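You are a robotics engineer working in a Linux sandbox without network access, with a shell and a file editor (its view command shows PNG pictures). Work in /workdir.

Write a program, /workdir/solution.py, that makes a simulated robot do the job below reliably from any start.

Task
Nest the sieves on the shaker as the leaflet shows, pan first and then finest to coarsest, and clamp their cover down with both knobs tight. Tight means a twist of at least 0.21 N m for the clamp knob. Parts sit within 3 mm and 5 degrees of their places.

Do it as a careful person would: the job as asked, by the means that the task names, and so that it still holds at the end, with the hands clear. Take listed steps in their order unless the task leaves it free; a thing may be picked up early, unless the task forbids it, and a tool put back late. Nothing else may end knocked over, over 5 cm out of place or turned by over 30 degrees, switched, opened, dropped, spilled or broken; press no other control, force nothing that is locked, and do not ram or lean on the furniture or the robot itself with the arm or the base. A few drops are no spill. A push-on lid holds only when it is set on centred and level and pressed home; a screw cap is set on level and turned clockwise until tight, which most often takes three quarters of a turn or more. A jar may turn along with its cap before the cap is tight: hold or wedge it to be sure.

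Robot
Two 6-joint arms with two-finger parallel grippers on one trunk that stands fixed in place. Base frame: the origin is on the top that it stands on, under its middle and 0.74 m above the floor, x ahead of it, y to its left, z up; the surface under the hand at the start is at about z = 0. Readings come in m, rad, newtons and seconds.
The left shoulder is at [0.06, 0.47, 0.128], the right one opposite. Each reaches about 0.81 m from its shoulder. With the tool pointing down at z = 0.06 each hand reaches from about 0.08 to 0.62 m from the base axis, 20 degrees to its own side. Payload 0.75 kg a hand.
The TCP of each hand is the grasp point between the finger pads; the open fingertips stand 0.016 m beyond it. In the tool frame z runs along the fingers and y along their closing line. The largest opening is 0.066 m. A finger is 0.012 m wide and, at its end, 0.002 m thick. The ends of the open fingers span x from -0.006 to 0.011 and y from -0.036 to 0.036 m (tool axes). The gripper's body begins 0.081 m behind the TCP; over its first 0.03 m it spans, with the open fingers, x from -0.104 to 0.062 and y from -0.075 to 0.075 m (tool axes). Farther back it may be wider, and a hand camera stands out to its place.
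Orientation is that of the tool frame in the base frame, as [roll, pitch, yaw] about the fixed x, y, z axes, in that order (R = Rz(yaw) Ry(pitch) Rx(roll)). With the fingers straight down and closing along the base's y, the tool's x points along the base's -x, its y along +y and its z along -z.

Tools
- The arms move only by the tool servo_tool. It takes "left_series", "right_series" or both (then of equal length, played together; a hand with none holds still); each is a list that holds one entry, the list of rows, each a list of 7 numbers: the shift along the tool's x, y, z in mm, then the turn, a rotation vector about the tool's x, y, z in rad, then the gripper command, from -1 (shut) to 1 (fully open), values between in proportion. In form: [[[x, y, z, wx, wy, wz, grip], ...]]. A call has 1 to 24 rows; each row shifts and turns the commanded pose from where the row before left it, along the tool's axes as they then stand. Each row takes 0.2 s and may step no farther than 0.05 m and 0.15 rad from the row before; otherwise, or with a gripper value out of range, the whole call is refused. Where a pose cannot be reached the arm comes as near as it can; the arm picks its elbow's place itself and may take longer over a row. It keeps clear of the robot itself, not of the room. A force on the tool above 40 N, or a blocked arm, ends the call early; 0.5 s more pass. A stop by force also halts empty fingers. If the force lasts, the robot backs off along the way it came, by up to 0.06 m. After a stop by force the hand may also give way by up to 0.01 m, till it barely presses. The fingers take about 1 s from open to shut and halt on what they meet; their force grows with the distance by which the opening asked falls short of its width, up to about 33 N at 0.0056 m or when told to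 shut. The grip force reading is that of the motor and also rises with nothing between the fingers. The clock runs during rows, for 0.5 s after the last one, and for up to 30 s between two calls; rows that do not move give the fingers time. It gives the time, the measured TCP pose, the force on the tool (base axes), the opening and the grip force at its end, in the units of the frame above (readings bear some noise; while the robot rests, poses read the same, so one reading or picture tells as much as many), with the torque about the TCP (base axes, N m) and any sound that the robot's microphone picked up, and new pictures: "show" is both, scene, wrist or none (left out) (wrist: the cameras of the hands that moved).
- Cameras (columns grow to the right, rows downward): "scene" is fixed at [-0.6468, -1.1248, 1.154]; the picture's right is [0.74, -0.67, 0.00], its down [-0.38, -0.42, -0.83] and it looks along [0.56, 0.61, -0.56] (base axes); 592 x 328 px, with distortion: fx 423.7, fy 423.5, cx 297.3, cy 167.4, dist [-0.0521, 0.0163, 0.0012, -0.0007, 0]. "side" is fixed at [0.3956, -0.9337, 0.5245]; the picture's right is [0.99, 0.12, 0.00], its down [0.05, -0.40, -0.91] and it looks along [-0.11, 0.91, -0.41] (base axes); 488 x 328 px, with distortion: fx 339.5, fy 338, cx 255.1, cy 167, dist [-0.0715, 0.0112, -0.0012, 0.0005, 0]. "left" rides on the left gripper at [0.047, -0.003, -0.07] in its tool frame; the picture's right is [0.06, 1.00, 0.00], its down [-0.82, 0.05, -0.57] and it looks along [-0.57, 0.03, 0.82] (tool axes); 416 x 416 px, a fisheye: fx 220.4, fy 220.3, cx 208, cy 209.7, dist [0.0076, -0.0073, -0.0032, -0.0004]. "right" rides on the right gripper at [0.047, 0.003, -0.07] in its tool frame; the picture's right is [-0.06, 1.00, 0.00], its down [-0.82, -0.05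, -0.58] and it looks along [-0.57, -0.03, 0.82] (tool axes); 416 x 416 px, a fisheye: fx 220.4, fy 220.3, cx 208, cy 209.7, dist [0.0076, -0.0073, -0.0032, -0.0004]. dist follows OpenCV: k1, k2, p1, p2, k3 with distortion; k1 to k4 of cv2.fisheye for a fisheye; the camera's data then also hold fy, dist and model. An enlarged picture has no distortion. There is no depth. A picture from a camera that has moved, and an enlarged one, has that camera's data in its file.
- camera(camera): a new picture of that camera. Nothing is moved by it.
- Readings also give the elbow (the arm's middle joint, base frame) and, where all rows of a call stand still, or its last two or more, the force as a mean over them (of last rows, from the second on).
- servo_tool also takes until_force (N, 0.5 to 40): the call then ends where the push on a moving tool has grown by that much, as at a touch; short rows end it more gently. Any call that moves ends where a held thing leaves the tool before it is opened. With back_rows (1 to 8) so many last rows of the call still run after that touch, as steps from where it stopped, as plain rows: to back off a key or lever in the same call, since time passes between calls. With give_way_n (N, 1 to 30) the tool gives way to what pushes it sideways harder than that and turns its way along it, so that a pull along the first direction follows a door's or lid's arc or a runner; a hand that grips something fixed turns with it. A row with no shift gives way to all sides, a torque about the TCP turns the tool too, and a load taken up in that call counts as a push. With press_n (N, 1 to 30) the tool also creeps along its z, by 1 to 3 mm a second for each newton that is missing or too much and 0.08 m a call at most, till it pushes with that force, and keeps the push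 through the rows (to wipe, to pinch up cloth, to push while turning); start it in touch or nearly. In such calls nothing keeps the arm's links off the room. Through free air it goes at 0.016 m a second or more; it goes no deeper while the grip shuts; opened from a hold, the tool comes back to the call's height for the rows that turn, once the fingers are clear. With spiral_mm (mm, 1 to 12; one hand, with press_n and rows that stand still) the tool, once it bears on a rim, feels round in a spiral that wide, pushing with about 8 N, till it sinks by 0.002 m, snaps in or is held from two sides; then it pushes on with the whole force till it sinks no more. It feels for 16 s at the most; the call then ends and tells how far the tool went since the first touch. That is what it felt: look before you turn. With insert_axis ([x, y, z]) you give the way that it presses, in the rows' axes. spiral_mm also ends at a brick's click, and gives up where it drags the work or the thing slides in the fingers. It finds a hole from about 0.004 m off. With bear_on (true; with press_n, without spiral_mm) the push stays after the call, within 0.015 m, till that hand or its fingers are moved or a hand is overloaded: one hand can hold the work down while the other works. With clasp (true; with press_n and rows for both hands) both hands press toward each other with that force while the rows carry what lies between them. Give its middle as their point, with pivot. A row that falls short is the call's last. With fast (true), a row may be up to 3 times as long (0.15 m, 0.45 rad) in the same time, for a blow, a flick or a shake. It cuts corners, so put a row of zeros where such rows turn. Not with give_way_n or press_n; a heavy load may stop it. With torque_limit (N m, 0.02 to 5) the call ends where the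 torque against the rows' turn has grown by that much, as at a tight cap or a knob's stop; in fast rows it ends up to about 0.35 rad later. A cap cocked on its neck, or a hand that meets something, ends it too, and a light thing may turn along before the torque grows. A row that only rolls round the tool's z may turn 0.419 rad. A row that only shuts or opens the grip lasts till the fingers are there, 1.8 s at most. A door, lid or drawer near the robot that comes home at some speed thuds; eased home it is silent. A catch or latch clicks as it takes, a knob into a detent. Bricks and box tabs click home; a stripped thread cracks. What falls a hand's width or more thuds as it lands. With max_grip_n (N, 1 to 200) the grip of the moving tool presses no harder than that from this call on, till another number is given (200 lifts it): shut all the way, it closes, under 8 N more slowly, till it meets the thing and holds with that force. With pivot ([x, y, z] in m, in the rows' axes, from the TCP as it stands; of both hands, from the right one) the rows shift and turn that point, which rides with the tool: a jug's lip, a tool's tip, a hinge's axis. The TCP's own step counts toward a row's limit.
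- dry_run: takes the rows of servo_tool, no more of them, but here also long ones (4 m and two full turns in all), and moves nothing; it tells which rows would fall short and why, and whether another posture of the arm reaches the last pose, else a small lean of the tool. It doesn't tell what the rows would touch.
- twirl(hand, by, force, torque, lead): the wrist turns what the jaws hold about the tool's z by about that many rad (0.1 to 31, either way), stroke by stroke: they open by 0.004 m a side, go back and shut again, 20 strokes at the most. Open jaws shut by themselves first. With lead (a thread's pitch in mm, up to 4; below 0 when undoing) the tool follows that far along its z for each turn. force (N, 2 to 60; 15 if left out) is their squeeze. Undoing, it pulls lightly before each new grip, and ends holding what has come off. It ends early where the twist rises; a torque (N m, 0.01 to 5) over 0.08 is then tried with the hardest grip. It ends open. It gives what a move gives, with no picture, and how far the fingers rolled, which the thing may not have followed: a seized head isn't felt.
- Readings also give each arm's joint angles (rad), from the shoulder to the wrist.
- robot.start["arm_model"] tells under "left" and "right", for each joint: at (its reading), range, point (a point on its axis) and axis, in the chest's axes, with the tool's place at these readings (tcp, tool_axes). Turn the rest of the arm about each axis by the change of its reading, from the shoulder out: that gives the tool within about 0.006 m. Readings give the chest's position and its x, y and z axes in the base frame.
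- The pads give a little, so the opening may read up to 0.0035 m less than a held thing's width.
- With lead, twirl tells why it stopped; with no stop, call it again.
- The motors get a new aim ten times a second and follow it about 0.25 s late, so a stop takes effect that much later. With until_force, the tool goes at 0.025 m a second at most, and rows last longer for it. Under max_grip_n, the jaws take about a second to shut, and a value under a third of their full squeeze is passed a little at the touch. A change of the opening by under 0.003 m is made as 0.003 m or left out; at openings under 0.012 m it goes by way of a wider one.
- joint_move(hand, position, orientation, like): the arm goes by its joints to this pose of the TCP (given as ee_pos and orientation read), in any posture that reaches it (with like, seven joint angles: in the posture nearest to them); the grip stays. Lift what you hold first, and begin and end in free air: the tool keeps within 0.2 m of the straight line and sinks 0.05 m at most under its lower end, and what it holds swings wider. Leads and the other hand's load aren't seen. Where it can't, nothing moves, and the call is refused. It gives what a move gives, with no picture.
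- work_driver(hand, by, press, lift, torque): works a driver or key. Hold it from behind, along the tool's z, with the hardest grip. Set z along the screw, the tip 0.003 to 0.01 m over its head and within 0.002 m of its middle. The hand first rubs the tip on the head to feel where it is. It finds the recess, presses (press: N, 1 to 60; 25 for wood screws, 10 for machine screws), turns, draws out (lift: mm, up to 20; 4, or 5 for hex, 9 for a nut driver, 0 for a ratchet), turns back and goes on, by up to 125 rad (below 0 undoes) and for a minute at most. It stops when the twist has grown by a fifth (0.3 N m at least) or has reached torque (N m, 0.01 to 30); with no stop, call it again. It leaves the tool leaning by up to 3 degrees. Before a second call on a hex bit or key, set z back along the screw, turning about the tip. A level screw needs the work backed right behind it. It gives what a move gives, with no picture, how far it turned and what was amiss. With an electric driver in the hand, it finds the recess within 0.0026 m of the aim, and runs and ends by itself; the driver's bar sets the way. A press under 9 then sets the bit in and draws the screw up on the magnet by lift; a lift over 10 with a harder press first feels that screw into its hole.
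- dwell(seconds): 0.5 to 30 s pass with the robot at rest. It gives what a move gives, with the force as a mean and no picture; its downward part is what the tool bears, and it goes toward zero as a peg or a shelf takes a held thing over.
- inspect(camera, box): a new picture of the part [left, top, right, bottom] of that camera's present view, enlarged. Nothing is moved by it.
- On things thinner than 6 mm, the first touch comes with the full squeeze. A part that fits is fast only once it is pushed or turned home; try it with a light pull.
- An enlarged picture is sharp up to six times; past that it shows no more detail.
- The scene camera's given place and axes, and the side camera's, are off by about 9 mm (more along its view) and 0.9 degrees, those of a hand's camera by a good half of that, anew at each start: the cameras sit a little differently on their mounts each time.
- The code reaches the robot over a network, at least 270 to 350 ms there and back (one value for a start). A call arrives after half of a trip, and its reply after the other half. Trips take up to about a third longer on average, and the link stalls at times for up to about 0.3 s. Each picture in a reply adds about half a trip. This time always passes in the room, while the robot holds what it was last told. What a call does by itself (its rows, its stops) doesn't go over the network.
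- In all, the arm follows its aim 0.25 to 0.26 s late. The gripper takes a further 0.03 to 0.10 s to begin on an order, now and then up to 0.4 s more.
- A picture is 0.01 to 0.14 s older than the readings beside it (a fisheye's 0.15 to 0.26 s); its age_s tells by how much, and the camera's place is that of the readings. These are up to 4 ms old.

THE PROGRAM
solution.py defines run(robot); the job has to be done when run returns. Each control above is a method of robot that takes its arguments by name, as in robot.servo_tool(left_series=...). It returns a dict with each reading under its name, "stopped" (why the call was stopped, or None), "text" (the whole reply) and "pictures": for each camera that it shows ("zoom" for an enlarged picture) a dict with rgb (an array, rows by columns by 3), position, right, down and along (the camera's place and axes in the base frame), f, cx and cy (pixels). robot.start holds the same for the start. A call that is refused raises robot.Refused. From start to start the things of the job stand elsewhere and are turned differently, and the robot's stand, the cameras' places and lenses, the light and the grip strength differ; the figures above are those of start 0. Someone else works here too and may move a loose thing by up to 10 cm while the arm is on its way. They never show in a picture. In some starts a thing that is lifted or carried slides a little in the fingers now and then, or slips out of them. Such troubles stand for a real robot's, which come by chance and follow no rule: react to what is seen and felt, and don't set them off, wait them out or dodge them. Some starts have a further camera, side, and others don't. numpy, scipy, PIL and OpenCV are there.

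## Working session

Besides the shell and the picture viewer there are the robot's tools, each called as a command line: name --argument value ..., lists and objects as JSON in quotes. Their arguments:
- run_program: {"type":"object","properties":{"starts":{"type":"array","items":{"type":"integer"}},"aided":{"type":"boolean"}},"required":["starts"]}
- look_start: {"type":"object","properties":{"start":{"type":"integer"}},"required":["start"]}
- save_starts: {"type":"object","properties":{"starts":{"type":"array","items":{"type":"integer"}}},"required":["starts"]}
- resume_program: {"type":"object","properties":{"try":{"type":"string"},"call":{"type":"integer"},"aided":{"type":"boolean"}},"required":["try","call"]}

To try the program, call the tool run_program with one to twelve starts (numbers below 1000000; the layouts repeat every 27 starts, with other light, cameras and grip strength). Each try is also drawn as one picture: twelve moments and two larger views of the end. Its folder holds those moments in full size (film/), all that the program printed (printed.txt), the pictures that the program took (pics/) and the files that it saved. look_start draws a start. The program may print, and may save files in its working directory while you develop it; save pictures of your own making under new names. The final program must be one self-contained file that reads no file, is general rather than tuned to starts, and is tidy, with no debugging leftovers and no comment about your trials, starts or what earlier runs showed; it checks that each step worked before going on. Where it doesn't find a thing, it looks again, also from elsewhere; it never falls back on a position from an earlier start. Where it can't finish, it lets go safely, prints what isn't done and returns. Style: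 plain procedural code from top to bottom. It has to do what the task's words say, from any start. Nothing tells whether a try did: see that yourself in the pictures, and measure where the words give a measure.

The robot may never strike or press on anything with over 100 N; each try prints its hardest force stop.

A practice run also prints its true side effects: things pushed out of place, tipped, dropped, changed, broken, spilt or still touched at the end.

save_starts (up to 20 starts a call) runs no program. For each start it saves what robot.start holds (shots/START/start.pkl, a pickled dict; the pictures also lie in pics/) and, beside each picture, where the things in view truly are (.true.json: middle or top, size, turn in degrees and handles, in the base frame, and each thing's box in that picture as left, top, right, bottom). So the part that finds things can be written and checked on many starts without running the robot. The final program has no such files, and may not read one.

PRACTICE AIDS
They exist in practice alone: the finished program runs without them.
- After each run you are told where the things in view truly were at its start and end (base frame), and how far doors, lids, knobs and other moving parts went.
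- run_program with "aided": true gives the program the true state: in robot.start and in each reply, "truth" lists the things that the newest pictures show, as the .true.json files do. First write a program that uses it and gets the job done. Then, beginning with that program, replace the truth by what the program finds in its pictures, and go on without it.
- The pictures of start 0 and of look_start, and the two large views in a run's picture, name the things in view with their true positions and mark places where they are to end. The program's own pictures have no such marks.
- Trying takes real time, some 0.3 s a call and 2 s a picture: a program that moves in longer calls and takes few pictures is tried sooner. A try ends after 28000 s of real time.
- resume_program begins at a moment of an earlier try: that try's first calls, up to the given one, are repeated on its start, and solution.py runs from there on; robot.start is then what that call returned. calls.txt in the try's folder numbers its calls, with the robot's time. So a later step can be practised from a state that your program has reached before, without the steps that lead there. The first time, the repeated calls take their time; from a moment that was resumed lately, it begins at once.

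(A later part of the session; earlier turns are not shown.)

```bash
        raise Trouble(f"the {guess['name']} is not seen in the fingers")
    p, R = compose(invert(tool(cell, hand)), pose(seen))
    arm.load = dict(name=seen["name"], p=p, R=R)
    return view


def pick(cell, hand, name, hold):
    arm = cell.arm[hand]
    p, R = compose(pose(cell.things[name]), hold)
    arm.opening = OPEN
    travel(cell, hand, inverse(hand, p + 0.04 * UP, R))
    check_place(cell, hand, name)
    p, R = compose(pose(cell.things[name]), hold)
    arm.opening = GRIPS[kind_of(name)][1]
    line(cell, hand, p + 0.022 * UP, R, 0.01)
    settle(cell, hand, p + 0.022 * UP, R, PAD[None], 0.002, 0.003)
    line(cell, hand, p, R, 0.006)
    settle(cell, hand, p, R, PAD[None], 0.0015, 0.0015, tries=4)
    set_opening(cell, hand, 0)
    p, R = compose(invert(tool(cell, hand)), pose(cell.things.pop(name)))
    arm.load = dict(name=name, p=p, R=R)
    rise(cell, hand, 0.04)
    measure_load(cell, hand)


def holding_at(cell, hand, p, R):
    """The tool pose that brings the load to this pose."""
    return compose((p, R), invert(pose(cell.arm[hand].load)))


def carry(cell, hand, goal, height):
    """Carry the load to this height above a pose, or a turn of it that comes to the same. Gives the pose taken."""
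    load = cell.arm[hand].load
    p, R = compose(goal, turned_holds(load["name"], invert(pose(load))))
    merits = ease(cell, hand, load["name"], p, R, height)
    best = merits.argmax()
    if merits[best] <= 0:
        raise Trouble(f"the {load['name']} cannot be set there as it is held")
    follow(cell, hand, level_route(cell, hand, p[best] + height * UP, R[best]), 0.02)
    return compose((p[best], R[best]), pose(load))


def lower_to(cell, hand, p, R, step, within=None, **bounds):
    """Bring the load straight to a pose, to within so much if that is given."""
    line(cell, hand, *holding_at(cell, hand, p, R), step)
    if within:
        load = cell.arm[hand].load
        ends = np.outer((1, -1), load["R"][:, 0]) * (ROD_APART if load["name"] == "bar" else 0)
        settle(cell, hand, *holding_at(cell, hand, p, R), load["p"] + ends, within, **bounds)


def release(cell, hand):
    """Let go of the load where it is, and lift the fingers clear."""
    arm, thing = cell.arm[hand], load_pose(cell, hand)
    arm.load, cell.things[thing["name"]] = None, thing
    set_opening(cell, hand, GRIPS[kind_of(thing["name"])][1])
    rise(cell, hand, 0.038)
    arm.opening = OPEN


def set_down(cell, hand, spot):
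    """Set the load on the table."""
    name = cell.arm[hand].load["name"]
    p, R = carry(cell, hand, spot, 0.04)
    measure_load(cell, hand)
    lower_to(cell, hand, p + 0.01 * UP, R, 0.008)
    lower_to(cell, hand, p - 0.002 * UP, R, 0.003)
    release(cell, hand)
    cell.things[name].update(p=cell.things[name]["p"] * [1, 1, 0], R=R)


def recover(cell):
    """After trouble, get the hand that is out empty and clear."""
    for hand, arm in cell.arm.items():
        if arm.parked:
            continue
        note(cell, cell.robot.dwell(seconds=1.0))
        if arm.load and arm.width < 0.0005:
            name = arm.load["name"]
            cell.things[name], arm.load = load_pose(cell, hand), None
            forget(cell, name)
        if arm.load:
            rise(cell, hand, 0.03)
            load = arm.load
            spots = free_spots(cell, load["name"], 150)
            ways = turned_holds(load["name"], invert(pose(load)))
            merits = [min(ease(cell, hand, load["name"], *compose(spot, ways), 0.04).max(), 0.015)
                      - 0.01 * np.linalg.norm(spot[0] - tool(cell, hand)[0]) for spot in spots]
            set_down(cell, hand, spots[np.argmax(merits)])
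        else:
            set_opening(cell, hand, max(arm.opening, min(arm.width + 0.02, OPEN)))
            rise(cell, hand, 0.04)
            arm.opening = OPEN


def bring(cell, name, goal, seat):
    """Take a thing to its goal. seat does the last part and tells whether the thing then sits right."""
    reason = "it did not sit right"
    for _ in range(9):
        try:
            if reason and cell.shaken:
                cell.shaken = False
                recover(cell)
            if name in cell.missing:
                look_for(cell, name)
            hand, hold, stop = plan(cell, name, goal)
            pick(cell, hand, name, hold)
            if stop:
                set_down(cell, hand, stop)
            elif seat(cell, hand, goal):
                return
        except Trouble as trouble:
            log("TROUBLE", trouble, "call", cell.robot.n)
            reason, cell.shaken = str(trouble), True
    raise Trouble(reason)


E
cat > src/h_job.py <<'E'
# ---------------------------------------------------------------- the nest

NEST = ("pan",) + SIEVES + ("cover",)
# The height of each part's bottom above the table when it is in place.
LEVEL = dict(zip(NEST, 0.0655 + 0.022 * np.arange(7) + [0, 0, 0, 0, 0, 0, 0.004]), bar=0.2105)


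def look_back(cell, hand, name):
    """Measure a thing that the hand has just let go of."""
    set_opening(cell, hand, OPEN)
    view = snapshot(cell, hand)
    seen = refit([view], cell.errors, cell.things[name], UNSURE)
    log("   placed", name, ((seen["p"] - cell.things["shaker"]["p"]) * 1e3).round(1), "lean %.1f" % np.degrees(lean(seen)), round(seen["match"], 2), seen["count"])
    keep(cell, [view], [seen])
    if seen["match"] < SEEN:
        forget(cell, name)
        raise Trouble(f"the {name} is not where it was set")
    cell.things[name] = seen
    return seen


def seat_in_nest(cell, hand, goal):
    """Lower a part into the one below, aimed by what the same picture shows of both."""
    name = cell.arm[hand].load["name"]
    below = cell.things[(("shaker",) + NEST)[NEST.index(name)]]
    middle, R = carry(cell, hand, goal, 0.028)
    for attempt in range(5):
        view = hidden_by(measure_load(cell, hand), cell.errors, load_pose(cell, hand))
        seen = refit([view], cell.errors, below, np.array([0.002, 0.002, 0.001, 1e-4, 1e-4, 1e-4]), 5)
        shift = (seen["p"] - below["p"]) * (seen["match"] > 0.35)
        p = np.append((below["p"] + shift)[:2], middle[2] + shift[2])
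        p[:2] += (middle - below["p"])[:2].clip(-0.0004, 0.0004) + cell.random.normal(size=2) * 0.0006 * min(attempt, 2)
        log("   below", (shift * 1e3).round(1), round(seen["match"], 2), seen["count"], "aim", ((p - middle) * 1e3).round(1))
        lower_to(cell, hand, p + 0.0125 * UP, R, 0.005, 0.0009)
        log("   above", ((load_pose(cell, hand)["p"] - p) * 1e3).round(1))
        lower_to(cell, hand, p - 0.001 * UP, R, 0.003)
        measure_load(cell, hand)
        log("   down", ((load_pose(cell, hand)["p"] - p) * 1e3).round(1), "lean %.1f" % np.degrees(lean(load_pose(cell, hand))), cell.arm[hand].force)
        if load_pose(cell, hand)["p"][2] < p[2] + (0.0025 if name == "cover" else 0.0035):
            release(cell, hand)
            seen = look_back(cell, hand, name)
            if lean(seen) < 0.045 and seen["p"][2] < p[2] + 0.0035:
                seen.update(p=np.append(seen["p"][:2], middle[2]), R=goal[1])
                return True
            return False
        rise(cell, hand, 0.022)
    raise Trouble(f"the {name} does not go into the nest")


# ---------------------------------------------------------------- the clamp

def feel_down(cell, hand):
    """Press the load down and feel round in a spiral till it drops over the rod."""
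    arm = cell.arm[hand]
    down = forward(hand, arm.aim)[1].T @ -UP
    send(cell, hand, [arm.aim] * 5, press_n=8, spiral_mm=5, insert_axis=down.tolist())
    arm.lost = True
    log("   spiral", [(k, v) for k, v in cell.robot.last.items() if "touch" in k], cell.robot.last["stopped"])


def bar_ends(cell, hand):
    bar = load_pose(cell, hand)
    return bar["p"][2] + np.array([1, -1]) * ROD_APART * bar["R"][2, 0]


def seat_bar(cell, hand, goal):
    """Thread the bar over both rods and down onto the cover."""
    p, R = carry(cell, hand, goal, ROD_TOP + 0.01 - goal[0][2])
    top = np.append(p[:2], ROD_TOP)
    for twist in (0, 0.008, -0.008, 0.016, -0.016):
        measure_load(cell, hand)
        lower_to(cell, hand, top + 0.004 * UP, rz(twist) @ R, 0.003, 0.001, lean=0.015)
        log("   above", ((load_pose(cell, hand)["p"] - top) * 1e3).round(1), bar_ends(cell, hand))
        feel_down(cell, hand)
        measure_load(cell, hand)
        log("   down", ((load_pose(cell, hand)["p"] - p) * 1e3).round(1), bar_ends(cell, hand))
        if bar_ends(cell, hand).max() < ROD_TOP - 0.008:
            if bar_ends(cell, hand).mean() > p[2] + 0.004:
                lower_to(cell, hand, np.append(load_pose(cell, hand)["p"][:2], p[2]), rz(twist) @ R, 0.003)
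            release(cell, hand)
            seen = look_back(cell, hand, "bar")
            return lean(seen) < 0.05 and seen["p"][2] < p[2] + 0.004
        lower_to(cell, hand, np.append(load_pose(cell, hand)["p"][:2], ROD_TOP + 0.01), R, 0.003)
    raise Trouble("the bar does not go over the rods")


THREAD_START, PITCH = 0.2295, 0.00125


def seat_knob(cell, hand, goal):
    """Slide a knob over its rod, down to where the thread begins."""
    name = cell.arm[hand].load["name"]
    p, R = carry(cell, hand, goal, ROD_TOP + 0.012 - THREAD_START)
    for _ in range(3):
        view = hidden_by(measure_load(cell, hand), cell.errors, load_pose(cell, hand))
        shift = bar_shift(cell, view, p)
        top = np.append((p + shift)[:2], ROD_TOP + shift[2])
        lower_to(cell, hand, top + 0.004 * UP, R, 0.003, 0.0009, lean=0.02)
        log("   above", ((load_pose(cell, hand)["p"] - top) * 1e3).round(1))
        lower_to(cell, hand, top - 0.012 * UP, R, 0.003)
        log("   down", ((load_pose(cell, hand)["p"] - top) * 1e3).round(1))
        if load_pose(cell, hand)["p"][2] > top[2] - 0.006:
            lower_to(cell, hand, top + 0.003 * UP, R, 0.003)
            feel_down(cell, hand)
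        measure_load(cell, hand)
        knob = load_pose(cell, hand)
        log("   on", ((knob["p"] - top) * 1e3).round(1), "lean %.1f" % np.degrees(lean(knob)))
        if knob["p"][2] < top[2] - 0.007 and np.linalg.norm((knob["p"] - top)[:2]) < 0.006:
            release(cell, hand)
            cell.things[name].update(p=np.append(p[:2], knob["p"][2] - shift[2]), R=goal[1])
            return True
        rise(cell, hand, top[2] + 0.012 - knob["p"][2])
    raise Trouble("the knob does not go over its rod")


def bar_shift(cell, view, point):
    """By how much a view shows a point that is fixed to the bar off its known place."""
    bar = cell.things["bar"]
    seen = refit([view], cell.errors, bar, np.array([0.002, 0.002, 0.002, 0.01, 0.01, 0.005]), 6)
    shift = seen["p"] + seen["R"] @ bar["R"].T @ (point - bar["p"]) - point
    log("   bar", (shift * 1e3).round(1), round(seen["match"], 2), seen["count"])
    keep(cell, [view], [seen])
    return shift * (seen["match"] > 0.35)


def wrench(cell, name):
    """How to turn a knob on its rod: the hand, its tilt, and the headings at which a stroke begins and ends."""
    yaws, best = np.radians(np.arange(0, 360, 5)), (0,)
    for hand in HANDS:
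        for tilt in TILTS[TILTS > 0.3]:
            R = leaning(yaws, tilt + 0 * yaws)
            point = np.append(cell.things[name]["p"][:2], LEVEL["bar"] + 0.012) + GRIPS["knob"][0][0]
            merits = ease(cell, hand, name, point - R @ PAD, R, 0.012) * (1 - 0.8 * abs(tilt - 0.55))
            for steps in (9, 18, 27):
                worst = np.min([np.roll(merits, k) for k in range(steps + 1)], 0)
                merit = worst.max() * steps ** 0.8
                if merit > best[0]:
                    best = merit, hand, tilt, yaws[worst.argmax()], yaws[worst.argmax()] - yaws[steps]
    if best[0] <= 0:
        raise Trouble("the knob is out of reach")
    log("wrench", name, best[:2], np.degrees(best[2:]), "call", cell.robot.n)
    return SimpleNamespace(name=name, **dict(zip(("hand", "tilt", "start", "end"), best[1:])))


def arc(cell, way, a, b, sink=0.0):
    """The true joint angles that swing the hand round its knob from one heading to another."""
    R = leaning(np.linspace(a, b, 30), np.full(30, way.tilt))
    point = cell.things[way.name]["p"] + GRIPS["knob"][0][0] - np.linspace(0, sink, 30)[:, None] * UP
    return inverse(way.hand, point - R @ PAD, R)


def measure_gap(cell, way):
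    """Measure where the knob between the open fingers is. Gives its height above the bar."""
    view, knob = snapshot(cell, way.hand), cell.things[way.name]
    views = [unmasked(view), unmasked(close_up(cell, view, knob["p"] + 0.012 * UP, 0.026))]
    seen = refit(views, cell.errors, knob, np.array([0.002, 0.002, 0.003, 0.004, 0.004, 1e-4]))
    keep(cell, views[1:], [seen])
    if seen["match"] < SEEN:
        raise Trouble("the knob is not seen on its rod")
    knob["p"] = seen["p"]
    top = np.append(seen["p"][:2], cell.things["bar"]["p"][2] + 0.012)
    gap = (seen["p"] - top - bar_shift(cell, hidden_by(view, cell.errors, seen), top))[2]
    log("   gap %.2f" % (gap * 1e3), ((seen["p"] - cell.things["shaker"]["p"]) * 1e3).round(1), round(seen["match"], 2))
    return gap


def reach_knob(cell, way):
    """Put the open fingers round a knob, ready for a stroke."""
    hand, arm = way.hand, cell.arm[way.hand]
    p, R = forward(hand, arc(cell, way, way.start, way.start)[0])
    arm.opening = OPEN
    travel(cell, hand, inverse(hand, p + 0.022 * UP, R))
    line(cell, hand, p, R, 0.006)


def swing_back(cell, way, yaw):
    """Open the fingers and swing them back to the start of a stroke."""
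    cell.arm[way.hand].opening = GRIPS["knob"][1]
    follow(cell, way.hand, [arc(cell, way, yaw, way.start)], 0.036)


def twist(cell, way):
    """The torque about the knob's axis against tightening, as the hand reads it."""
    arm = cell.arm[way.hand]
    return (arm.torque + np.cross(tool(cell, way.hand)[0] - cell.things[way.name]["p"], arm.force))[2]


def present_yaw(cell, way):
    return way.start + wrap(heading(tool(cell, way.hand)[1][:, 2]) - way.start + 1) - 1


def run_down(cell, way, leave):
    """Spin a knob down till this gap is left under it, or it bears on the bar."""
    hand, arm, stroke = way.hand, cell.arm[way.hand], way.start - way.end
    drop, gap = PITCH * stroke / (2 * np.pi), measure_gap(cell, way)
    for _ in range(14):
        count = min(int((gap - leave) / drop + 0.5), int(0.003 / drop))
        if count <= 0:
            return
        swing_back(cell, way, way.start)
        for _ in range(count):
            arm.opening = 0
            free = follow(cell, hand, [arc(cell, way, way.start, way.end, 0.002)], 0.036, torque_limit=0.3)
            log("      stroke", free, "%.2f" % twist(cell, way), arm.width, truth_of(cell))
            if not free:
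                set_opening(cell, hand, GRIPS["knob"][1])
            swing_back(cell, way, present_yaw(cell, way))
            if not free:
                break
            cell.things[way.name]["p"] = cell.things[way.name]["p"] - drop * UP
        gap = measure_gap(cell, way)
        if not free and gap < 0.001:
            return
    raise Trouble("the knob does not run down its thread")


TIGHT = 0.32


def tighten(cell, way):
    """Turn a knob in small steps till the twist shows it tight. Gives how far it went."""
    hand, arm, went, step = way.hand, cell.arm[way.hand], 0.0, np.radians(7.5)
    follow(cell, hand, [arc(cell, way, way.start, way.start - 3 * step)], 0.036)
    swing_back(cell, way, way.start - 3 * step)
    for _ in range(10):
        idle, arm.opening, seen = -twist(cell, way), 0, []
        for yaw in np.arange(way.start, way.end + step / 2, -step):
            follow(cell, hand, [arc(cell, way, yaw, yaw - step)], 0.02)
            went += step
            seen.append((round(float(twist(cell, way) - idle), 2), arm.width))
            if twist(cell, way) - idle > TIGHT:
                log("   tight", "idle %.2f" % idle, seen, truth_of(cell))
                set_opening(cell, hand, GRIPS["knob"][1])
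                return went
        log("   loose", "idle %.2f" % idle, seen, truth_of(cell))
        swing_back(cell, way, way.end)
    raise Trouble("the knob does not get tight")


def clamp(cell):
    """Run both knobs down before either bears on the bar, then tighten them in turn till both hold."""
    ways = [wrench(cell, name) for name in KNOBS]
    for way, leave in zip(ways, (0.0008, -0.002)):
        reach_knob(cell, way)
        run_down(cell, way, leave)
        if leave < 0:
            tighten(cell, way)
        rise(cell, way.hand, 0.025)
    save(cell, "down")
    for way in ways * 3:
        reach_knob(cell, way)
        if measure_gap(cell, way) > 0.0025:
            raise Trouble("a knob stands above the bar")
        went = tighten(cell, way)
        rise(cell, way.hand, 0.025)
        if went < 0.5:
            return
    raise Trouble("the knobs do not stay tight")


# ---------------------------------------------------------------- the job

def new_cell(robot):
    """All that is known about the robot and the things round it."""
    cell = SimpleNamespace(robot=robot, things={}, missing={}, tint={}, random=np.random.default_rng(0), shaken=False,
                           errors={hand: np.zeros(12) for hand in HANDS},
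                           mount={hand: camera_mount(robot.start, hand) for hand in HANDS},
                           arm={hand: SimpleNamespace(opening=OPEN, sent=OPEN, load=None, lost=True, parked=True)
                                for hand in HANDS})
    note(cell, robot.start)
    return cell


def find_things(cell):
    study_shaker(cell, survey(cell))
    for name in list(cell.missing):
        look_for(cell, name)


def nest(cell, name):
    shaker = cell.things["shaker"]
    bring(cell, name, (shaker["p"] + LEVEL[name] * UP, shaker["R"]), seat_in_nest)


def lay_bar(cell):
    shaker = cell.things["shaker"]
    goal = shaker["p"] + LEVEL["bar"] * UP, shaker["R"] @ rz(np.pi / 2)
    bring(cell, "bar", goal, seat_bar)
    cell.things["bar"].update(p=goal[0], R=goal[1])


def put_knob(cell, name):
    shaker = cell.things["shaker"]
    if not hasattr(cell, "rods"):
        ys = [cell.things[k]["p"][1] if k in cell.things else cell.missing[k][1] for k in KNOBS]
        cell.rods = dict(zip(KNOBS, (-1, 1) if ys[0] < ys[1] else (1, -1)))
    goal = shaker["p"] + shaker["R"] @ [0, cell.rods[name] * ROD_APART, THREAD_START], shaker["R"]
    bring(cell, name, goal, seat_knob)


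STEPS = ([("find the parts", find_things, ())] + [(f"nest the {name}", nest, (name,)) for name in NEST]
         + [("lay the bar", lay_bar, ())] + [(f"put on {name}", put_knob, (name,)) for name in KNOBS]
         + [("tighten the knobs", clamp, ())])


def work(cell, first=0):
    for k, (title, step, arguments) in list(enumerate(STEPS))[first:]:
        try:
            step(cell, *arguments)
            save(cell, k)
        except (Trouble, cell.robot.Refused) as trouble:
            log("FAILED", title, trouble)
            print(f"Not done: {', '.join(s[0] for s in STEPS[k:])} ({trouble}).")
            recover(cell)
            break
    else:
        print("The nest is clamped and both knobs are tight.")
    for hand in HANDS:
        park(cell, hand)
E
cat >> dev/rec.py <<'E'
DEBUG={}
def truth_of(cell):
    return [(x['name'][-4:],round(x['centre'][2]*1e3),x['yaw'],x.get('tilt')) for x in cell.robot.last.get('truth') or [] if ('knob' in x['name'] or 'bar' in x['name']) and x['centre'][2]>0.1]
E
cat > dev/full.py <<'E'
def run(robot):
    work(new_cell(Rec(robot)))
E
python - <<'E'
s=open('/workdir/dev/rec.py').read()
s=s.replace("""log('   k',KEPT[0],'call',cell.robot.n,'truth',t[-1:] if t else '',DEBUG.pop('settle',''))""","""log('      k',KEPT[0],'call',cell.robot.n,t[-1:] if t else '',DEBUG.pop('settle',''))""")
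s=s.replace("""            s.put(n,k,r)
""","""            s.put(n,k,r)
            for l in (r.get('text') or '').split('\\n'):
                if any(w in l for w in ('sound','thud','crack','click','heard')): log('SOUND call',s.n,l[:200])
""")
s=s.replace("cv2.imwrite(f'k{KEPT[0]:03d}_{things[0][\"name\"].replace(\" \",\"\")}.png',drawn(v,cell.errors,things)[...,::-1])","cv2.imwrite(f'k{KEPT[0]:03d}_{things[0][\"name\"].replace(\" \",\"\")}.jpg',drawn(v,cell.errors,things)[...,::-1])")
open('/workdir/dev/rec.py','w').write(s)
E
sed -i "s/_\*.png/_*.*g/" dev/ks.py; ./b.sh full; python -m pyflakes solution.py 2>/dev/null | head
```

```text
(no output)
```

```bash
cd /workdir && ls && wc -l src/*.py dev/rec.py dev/full.py && cat dev/rec.py dev/full.py b.sh l.sh
```

```text
__pycache__
b.sh
dev
l.sh
pics
runs
shots
solution.py
src
src_v1
start0
v
   95 src/a_kin.py
   77 src/b_pic.py
  122 src/c_find.py
  215 src/d_fit.py
  146 src/e_room.py
  290 src/f_move.py
  247 src/g_carry.py
  319 src/h_job.py
   67 dev/rec.py
    2 dev/full.py
 1580 total

# ---- dev only
import pickle, os, sys, time
np.set_printoptions(precision=4, suppress=True, linewidth=200)
LOG=open("log.txt","a") if os.path.exists(".link") else sys.stdout
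def log(*a): print(*a,file=LOG,flush=True)
def _pack(r):
    r=dict(r);r.pop("text",None);r["pictures"]={k:dict(v,rgb=cv2.imencode(".png",v["rgb"])[1]) for k,v in (r.get("pictures") or {}).items()};return r
def _unpack(r):
    r=dict(r);r["pictures"]={k:dict(v,rgb=cv2.imdecode(v["rgb"],1)) for k,v in r["pictures"].items()};return r
class Rec:
    def __init__(s,robot):
        s.robot=robot;s.start=robot.start;s.Refused=robot.Refused;s.f=open("calls.pkl","wb");s.n=0;s.put("start",{},robot.start)
    def put(s,n,k,r): pickle.dump((n,k,r if isinstance(r,str) else _pack(r)),s.f);s.f.flush();s.last=r
    def __getattr__(s,n):
        def call(**k):
            s.n+=1
            try: r=getattr(s.robot,n)(**k)
            except s.Refused as e: s.put(n,k,str(e));log("REFUSED",n,e);raise
            s.put(n,k,r)
            for l in (r.get('text') or '').split('\n'):
                if any(w in l for w in ('sound','thud','crack','click','heard')): log('SOUND call',s.n,l[:200])
            if r.get("stopped"): log("call",s.n,"stopped:",r["stopped"])
            return r
        return call
def calls(d):
    f=open(d+"/calls.pkl","rb");o=[]
    while True:
        try: o.append(pickle.load(f))
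        except EOFError: return o
class End(BaseException): pass
class Replay:
    class Refused(Exception): pass
    def __init__(s,d): s.c=calls(d);s.start=_unpack(s.c[0][2]);s.n=0;s.last=s.start
    def __getattr__(s,n):
        def call(**k):
            s.n+=1
            if s.n>=len(s.c) or s.c[s.n][0]!=n: raise End(s.n,n)
            if isinstance(s.c[s.n][2],str): raise s.Refused(s.c[s.n][2])
            s.last=_unpack(s.c[s.n][2]);return s.last
        return call
def save(cell,tag):
    d=dict(vars(cell));r=d.pop('robot');d['views']=[{k:v for k,v in w.items() if k not in('F','open')} for w in d.get('views',[])]
    pickle.dump(d,open(f'cell_{tag}.pkl','wb'));log('SAVED',tag,'call',r.n+getattr(cell,'n0',0),'clock',r.last.get('clock'))
def restore(path,robot,dev=False):
    cell=SimpleNamespace(**pickle.load(open(path,'rb')));cell.robot=robot
    if dev:
        for v in cell.views: develop(v,cell.tint[v['hand']])
    return cell
def drawn(view,errors,things,k=2,w=1.5):
    im=cv2.resize(view['rgb'],None,fx=k,fy=k,interpolation=cv2.INTER_CUBIC).copy();place,axes=eye(view,errors[view['hand']])
    for t in things:
        if not shows(view,place,axes,t): continue
        ww=window_for(view,w);P,_,off,clear,ins=measure(view,place,axes,t,ww)
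        for u,o,c,i in zip(lens(view,(P-place)@axes),off,clear,ins):
            if i: cv2.circle(im,tuple(np.int32(np.clip(((u+0.5)*k-0.5)*16,-1e6,1e6))),20,(0,255,255) if c>0.3 and abs(o)<ww else (255,0,255),-1,cv2.LINE_AA,4)
    return im
KEPT=[0]
def keep(cell,views,things):
    for v in views:
        KEPT[0]+=1;cv2.imwrite(f'k{KEPT[0]:03d}_{things[0]["name"].replace(" ","")}.jpg',drawn(v,cell.errors,things)[...,::-1])
        pickle.dump(({k:x for k,x in v.items() if k not in('F','open')},things,dict(cell.errors),cell.tint),open(f'k{KEPT[0]:03d}.pkl','wb'))
    t=[(x['name'][-5:],x['centre'],x.get('tilt')) for x in cell.robot.last.get('truth') or [] if x['centre'][2]>0.02 and 'leaf' not in x['name']]
    log('      k',KEPT[0],'call',cell.robot.n,t[-1:] if t else '',DEBUG.pop('settle',''))
DEBUG={}
def truth_of(cell):
    return [(x['name'][-4:],round(x['centre'][2]*1e3),x['yaw'],x.get('tilt')) for x in cell.robot.last.get('truth') or [] if ('knob' in x['name'] or 'bar' in x['name']) and x['centre'][2]>0.1]
def run(robot):
    work(new_cell(Rec(robot)))
#!/bin/bash
cd /workdir; cat src/*.py dev/rec.py dev/$1.py > solution.py; python -m py_compile solution.py
#!/bin/bash
cd /workdir; n=$(ls -d runs/[0-9]* | tail -1 | cut -c6-8); for d in $(ls -dv runs/${n}_*); do echo "== $d"; grep -v "${2:-^\$}" $d/log.txt | tail -${1:-60} | cut -c1-330; tail -3 $d/printed.txt; done
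```

```bash
cd /workdir && cat src/a_kin.py src/b_pic.py src/c_find.py
```

```text
"""Nest the sieves on the shaker, put on cover and clamp bar, and tighten both knobs."""
from types import SimpleNamespace

import cv2
import numpy as np
from scipy.optimize import least_squares
from scipy.sparse.csgraph import dijkstra
from scipy.spatial.transform import Rotation

# ---------------------------------------------------------------- geometry

UP = np.array([0.0, 0.0, 1.0])
HANDS = ("right", "left")
SIDE = {"right": -1, "left": 1}
SHOULDER = {h: np.array([0.06, 0.47 * SIDE[h], 0.128]) for h in HANDS}
UPPER_ARM, FOREARM, HAND, BEND = 0.30585, 0.3, 0.1997, 0.19596
# The useful range of the right arm's joints; the left arm's is its mirror image.
Q_MIN = np.array([-1.2, -0.8, 0.6, -2.85, 0.33, -2.85])
Q_MAX = np.array([1.3, 1.15, 2.85, 2.85, 2.12, 2.85])


class Trouble(Exception):
    """A step that could not be done."""


def rot(v):
    return cv2.Rodrigues(np.asarray(v, float))[0]


def rotvec(R):
    return Rotation.from_matrix(R).as_rotvec()


def rz(a):
    R = np.zeros(np.shape(a) + (3, 3))
    R[..., 0, 0] = R[..., 1, 1] = np.cos(a)
    R[..., 1, 0], R[..., 0, 1], R[..., 2, 2] = np.sin(a), -np.sin(a), 1
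    return R


def ry(a):
    return rz(a)[..., [1, 2, 0], :][..., [1, 2, 0]]


def unit(v):
    return v / (np.linalg.norm(v, axis=-1, keepdims=True) + 1e-12)


def wrap(a):
    return (a + np.pi) % (2 * np.pi) - np.pi


def heading(v):
    return np.arctan2(v[..., 1], v[..., 0])


def leaning(yaw, tilt):
    """Tool axes with the fingers down, swung forward by tilt along yaw; they close level."""
    return rz(yaw) @ ry(np.pi - tilt)


def chain(hand, q):
    """Elbow, wrist and tool axes at these joint angles (one set or many)."""
    q = np.moveaxis(q, -1, 0)
    elbow = SHOULDER[hand] + (rz(q[0]) @ ry(q[1] + BEND))[..., 2] * UPPER_ARM
    fore = rz(q[0]) @ ry(q[1] + q[2])
    return elbow, elbow + fore[..., 2] * FOREARM, fore @ rz(q[3]) @ ry(q[4]) @ rz(q[5])


def forward(hand, q):
    _, wrist, R = chain(hand, q)
    return wrist + R[..., 2] * HAND, R


def inverse(hand, p, R):
    w = p - R[..., 2] * HAND - SHOULDER[hand]
    c = np.clip(((w * w).sum(-1) - UPPER_ARM ** 2 - FOREARM ** 2) / (2 * UPPER_ARM * FOREARM), -1, 1)
    bend, waist = np.arccos(c), heading(w)
    lift = (np.arctan2(np.hypot(w[..., 0], w[..., 1]), w[..., 2])
            - np.arctan2(FOREARM * np.sin(bend), UPPER_ARM + FOREARM * c))
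    M = np.swapaxes(rz(waist) @ ry(lift + bend), -1, -2) @ R
    return np.stack([waist, lift - BEND, bend + BEND, heading(M[..., 2]), np.arccos(np.clip(M[..., 2, 2], -1, 1)),
                     np.arctan2(M[..., 2, 1], -M[..., 2, 0])], -1)


def mirrored(hand, q):
    return q * [-SIDE[hand], 1, 1, -SIDE[hand], 1, -SIDE[hand]]


def slack(hand, q):
    """How far the nearest joint is from the end of its useful range."""
    q = mirrored(hand, q)
    return np.minimum(q - Q_MIN, Q_MAX - q).min(-1)


# ---------------------------------------------------------------- pictures

# Direction of each colour in the plane (red - green, blue - green), and the least saturation that counts.
HUE = {"blue": (-0.32, 0.95, 0.24), "green": (-0.92, -0.39, 0.04), "yellow": (0.2, -0.98, 0.12),
       "orange": (0.8, -0.6, 0.04), "red": (1.0, -0.03, 0.05), "bar": (-0.32, 0.95, 0.4)}


def camera_axes(picture):
    U, _, V = np.linalg.svd(np.array([picture["right"], picture["down"], picture["along"]]).T)
    return U @ V


def read_pose(reply, hand):
    turn = Rotation.from_euler("xyz", reply[hand + "_orientation"])
    return np.array(reply[hand + "_ee_pos"]), turn.as_matrix()


def camera_mount(start, hand):
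    """The given place and axes of a hand's camera in its tool frame."""
    p, R = read_pose(start, hand)
    picture = start["pictures"][hand]
    return R.T @ (picture["position"] - p), R.T @ camera_axes(picture)


def make_view(hand, mount, picture):
    """A picture together with the joint readings at which it was taken."""
    R = camera_axes(picture) @ mount[1].T
    return dict(picture, hand=hand, mount=mount, wide=picture.get("model") == "fisheye",
                q=inverse(hand, picture["position"] - R @ mount[0], R))


def eye(view, errors):
    """True place and axes of a view's camera. errors: six joint offsets, mount shift, mount turn."""
    p, R = forward(view["hand"], view["q"] + errors[:6])
    return p + R @ (view["mount"][0] + errors[6:9]), R @ rot(errors[9:]) @ view["mount"][1]


def lens(view, c):
    """Pixels of points given in the camera's axes."""
    if view["wide"]:
        r = np.hypot(c[..., 0], c[..., 1]) + 1e-12
        a = np.arctan2(r, c[..., 2])
        xy = c[..., :2] * (a * np.polyval([*view["dist"][::-1], 1], np.minimum(a * a, 1.7)) / r)[..., None]
    else:
        xy = c[..., :2] / np.maximum(c[..., 2:], 1e-3)
    return xy * [view["f"], view.get("fy", view["f"])] + [view["cx"], view["cy"]]


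def sample(image, pixels):
    """Image values at pixels given as an array of rows by columns by 2; zero outside."""
    return cv2.remap(image, np.clip(pixels, -9, 9999).astype(np.float32), None, cv2.INTER_LINEAR)


def table_tint(views):
    """The colour of the table top, which fills most of these views."""
    rgb = np.concatenate([v["rgb"][30:160:3, 90:330:3].reshape(-1, 3) for v in views]).astype(np.float32) + 1
    rgb = rgb[rgb.mean(1) > 0.7 * np.median(rgb.mean(1))]
    return np.median(rgb / rgb.mean(1, keepdims=True), 0)


def develop(view, tint):
    """Add brightness and two colour channels, and a mask of what the dark robot does not cover."""
    rgb = cv2.GaussianBlur(view["rgb"].astype(np.float32), (0, 0), 0.6) / tint
    grey = rgb.mean(2)
    level = np.percentile(grey, 75)
    scale = 0.7 * cv2.GaussianBlur(grey, (0, 0), 25) + 0.4 * level + 3
    view["F"] = np.dstack([grey, rgb[..., 0] - rgb[..., 1], rgb[..., 2] - rgb[..., 1]]) / scale[..., None]
    dark = (cv2.GaussianBlur(rgb, (0, 0), 1).max(2) < 0.45 * level) & (np.ptp(rgb, axis=2) < 0.2 * level)
    dark = cv2.morphologyEx(dark.astype(np.uint8), cv2.MORPH_OPEN, np.ones((5, 5), np.uint8))
    labels = cv2.connectedComponents(dark)[1]
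    border = np.concatenate([labels[0], labels[-1], labels[:, 0], labels[:, -1]])
    robot = np.isin(labels, border[border > 0]).astype(np.uint8)
    robot[[0, -1]] = robot[:, [0, -1]] = 1
    view["open"] = 1 - cv2.dilate(robot, np.ones((7, 7), np.uint8)).astype(np.float32)
    return view


# ---------------------------------------------------------------- finding things

SIEVES = ("blue", "green", "yellow", "orange", "red")
CELL = 0.003
GRID = np.stack(np.meshgrid(np.arange(-0.12, 0.78, CELL), np.arange(-0.63, 0.69, CELL), [0.0], indexing="ij"),
                -1)[:, :, 0].astype(np.float32)
KERNEL_X, KERNEL_Y = np.mgrid[-40:41, -40:41] * CELL
KERNEL_R = np.hypot(KERNEL_X, KERNEL_Y)


def overhead(view, errors, z):
    """A view mapped onto the level plane at height z, and how well it shows each cell."""
    place, axes = eye(view, errors)
    ray = GRID + (z * UP - place).astype(np.float32)
    pixels = lens(view, ray @ axes.astype(np.float32))
    far = np.linalg.norm(ray, axis=2)
    good = np.clip((0.75 - far) / 0.15, 0, 1) * np.clip((-ray[..., 2] / far - 0.3) / 0.15, 0, 1)
    return sample(view["F"], pixels), sample(view["open"], pixels) * good


def hue_match(F, name):
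    a, b, floor = HUE[name]
    toward, aside = F[..., 1] * a + F[..., 2] * b, np.abs(F[..., 1] * b - F[..., 2] * a)
    return np.clip(((toward - (2.6 if name in ("orange", "red") else 1) * aside) / (F[..., 0] + 0.2) - floor) / 0.15, 0, 1)


def edge_directions(F):
    """Edge directions as unit vectors of the doubled angle, shortened where the edge is faint."""
    gx, gy = cv2.Sobel(F, -1, 0, 1) / 8, cv2.Sobel(F, -1, 1, 0) / 8
    return np.dstack([(gx * gx - gy * gy).sum(2), 2 * (gx * gy).sum(2)]) / ((gx * gx + gy * gy).sum(2) + 4e-4)[..., None]


def blend(layers, channel):
    total = sum(np.atleast_3d(channel(F)) * weight[..., None] for F, weight in layers)
    return np.squeeze(total / (sum(weight for _, weight in layers) + 0.2)[..., None]).astype(np.float32)


def mean_over(image, region, weights=1.0):
    return cv2.filter2D(image, -1, (region * weights / region.sum()).astype(np.float32), borderType=cv2.BORDER_CONSTANT)


def band(inner, outer):
    return (KERNEL_R >= inner) & (KERNEL_R < outer)


def circle_match(layers, radius):
    directions, a = blend(layers, edge_directions), 2 * np.arctan2(KERNEL_Y, KERNEL_X)
    ring = band(radius - 0.004, radius + 0.004)
    return mean_over(directions[..., 0], ring, np.cos(a)) + mean_over(directions[..., 1], ring, np.sin(a))


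def darkness(F):
    return np.clip((0.5 - F[..., 0] - np.hypot(F[..., 1], F[..., 2]) / 2) / 0.2, 0, 1)


def chart(layers, kind):
    """For each cell, how much the layers look as if a thing of this kind stood there."""
    if kind in SIEVES:
        image = blend(layers, lambda F: hue_match(F, kind))
        halves = [mean_over(image, band(0.042, 0.056) & half) for half in
                  (KERNEL_X > 0, KERNEL_X < 0, KERNEL_Y > 0, KERNEL_Y < 0)]
        return (np.mean(halves, 0) + np.min(halves, 0)) / 2 - mean_over(image, band(0, 0.03) | band(0.068, 0.078))
    if kind == "bar":
        image, best = blend(layers, lambda F: hue_match(F, kind)), 0
        for a in np.arange(0, np.pi, np.pi / 16):
            along = np.abs(KERNEL_X * np.cos(a) + KERNEL_Y * np.sin(a))
            across = np.abs(KERNEL_Y * np.cos(a) - KERNEL_X * np.sin(a))
            inside = (along < 0.096) & (across < 0.018)
            around = (along < 0.118) & (across < 0.04) & ~inside
            best = np.maximum(best, mean_over(image, inside | around, np.where(inside, 2.7, -1.3)))
        return best
    if kind == "knob":
        image = blend(layers, darkness)
        return mean_over(image, band(0, 0.015)) - mean_over(image, band(0.023, 0.035))
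    if kind == "shaker":
        return circle_match(layers, 0.0505)
    knob = np.clip(mean_over(blend(layers, darkness), band(0, 0.01)) / 0.4, 0, 1)
    return circle_match(layers, 0.0495) * (knob if kind == "cover" else 1 - knob)


CHART_HEIGHT = {"bar": 0.008, "cover": 0.008, "knob": 0.014, "pan": 0.029, "shaker": 0.071}


def peaks(score, count, apart=0.02):
    """The highest cells of a chart, best first, with their values."""
    found, score = [], score.copy()
    for _ in range(count):
        cell = np.unravel_index(score.argmax(), score.shape)
        found.append((GRID[cell].astype(float), score[cell]))
        score[np.linalg.norm(GRID - GRID[cell], axis=2) < apart] = -1
    return found


ERROR_SPREAD = np.array([0.05] * 6 + [0.006] * 3 + [0.009] * 3)


def rough_errors(views):
    """First estimate of both arms' errors, from the middles of the coloured things in single views."""
    names, marks = SIEVES + ("bar",), []
    for view in views:
        layers = [overhead(view, np.zeros(12), 0.018)]
        place, axes = eye(view, np.zeros(12))
        for k, name in enumerate(names):
            spot, value = peaks(chart(layers, name), 1)[0]
            if value > (0.5 if name == "bar" else 0.12):
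                marks.append((view, k, spot, lens(view, (spot + 0.018 * UP - place) @ axes)))
    spots = [np.median([m[2][:2] for m in marks if m[1] == k] or [(0, 0)], 0) for k in range(len(names))]

    def misfit(x):
        out = [x[:24] / np.tile(ERROR_SPREAD, 2) * 0.5]
        for view, k, _, pixel in marks:
            place, axes = eye(view, x[:24].reshape(2, 12)[HANDS.index(view["hand"])])
            point = np.append(x[24:].reshape(-1, 2)[k], 0.008 if names[k] == "bar" else 0.018)
            out.append((lens(view, (point - place) @ axes) - pixel) / 3)
        return np.concatenate(out)

    x = np.concatenate([np.zeros(24), *spots])
    for loss in ("soft_l1", "cauchy"):
        x = least_squares(misfit, x, loss=loss, x_scale=0.02, max_nfev=25).x
    return dict(zip(HANDS, x[:24].reshape(2, 12)))
```

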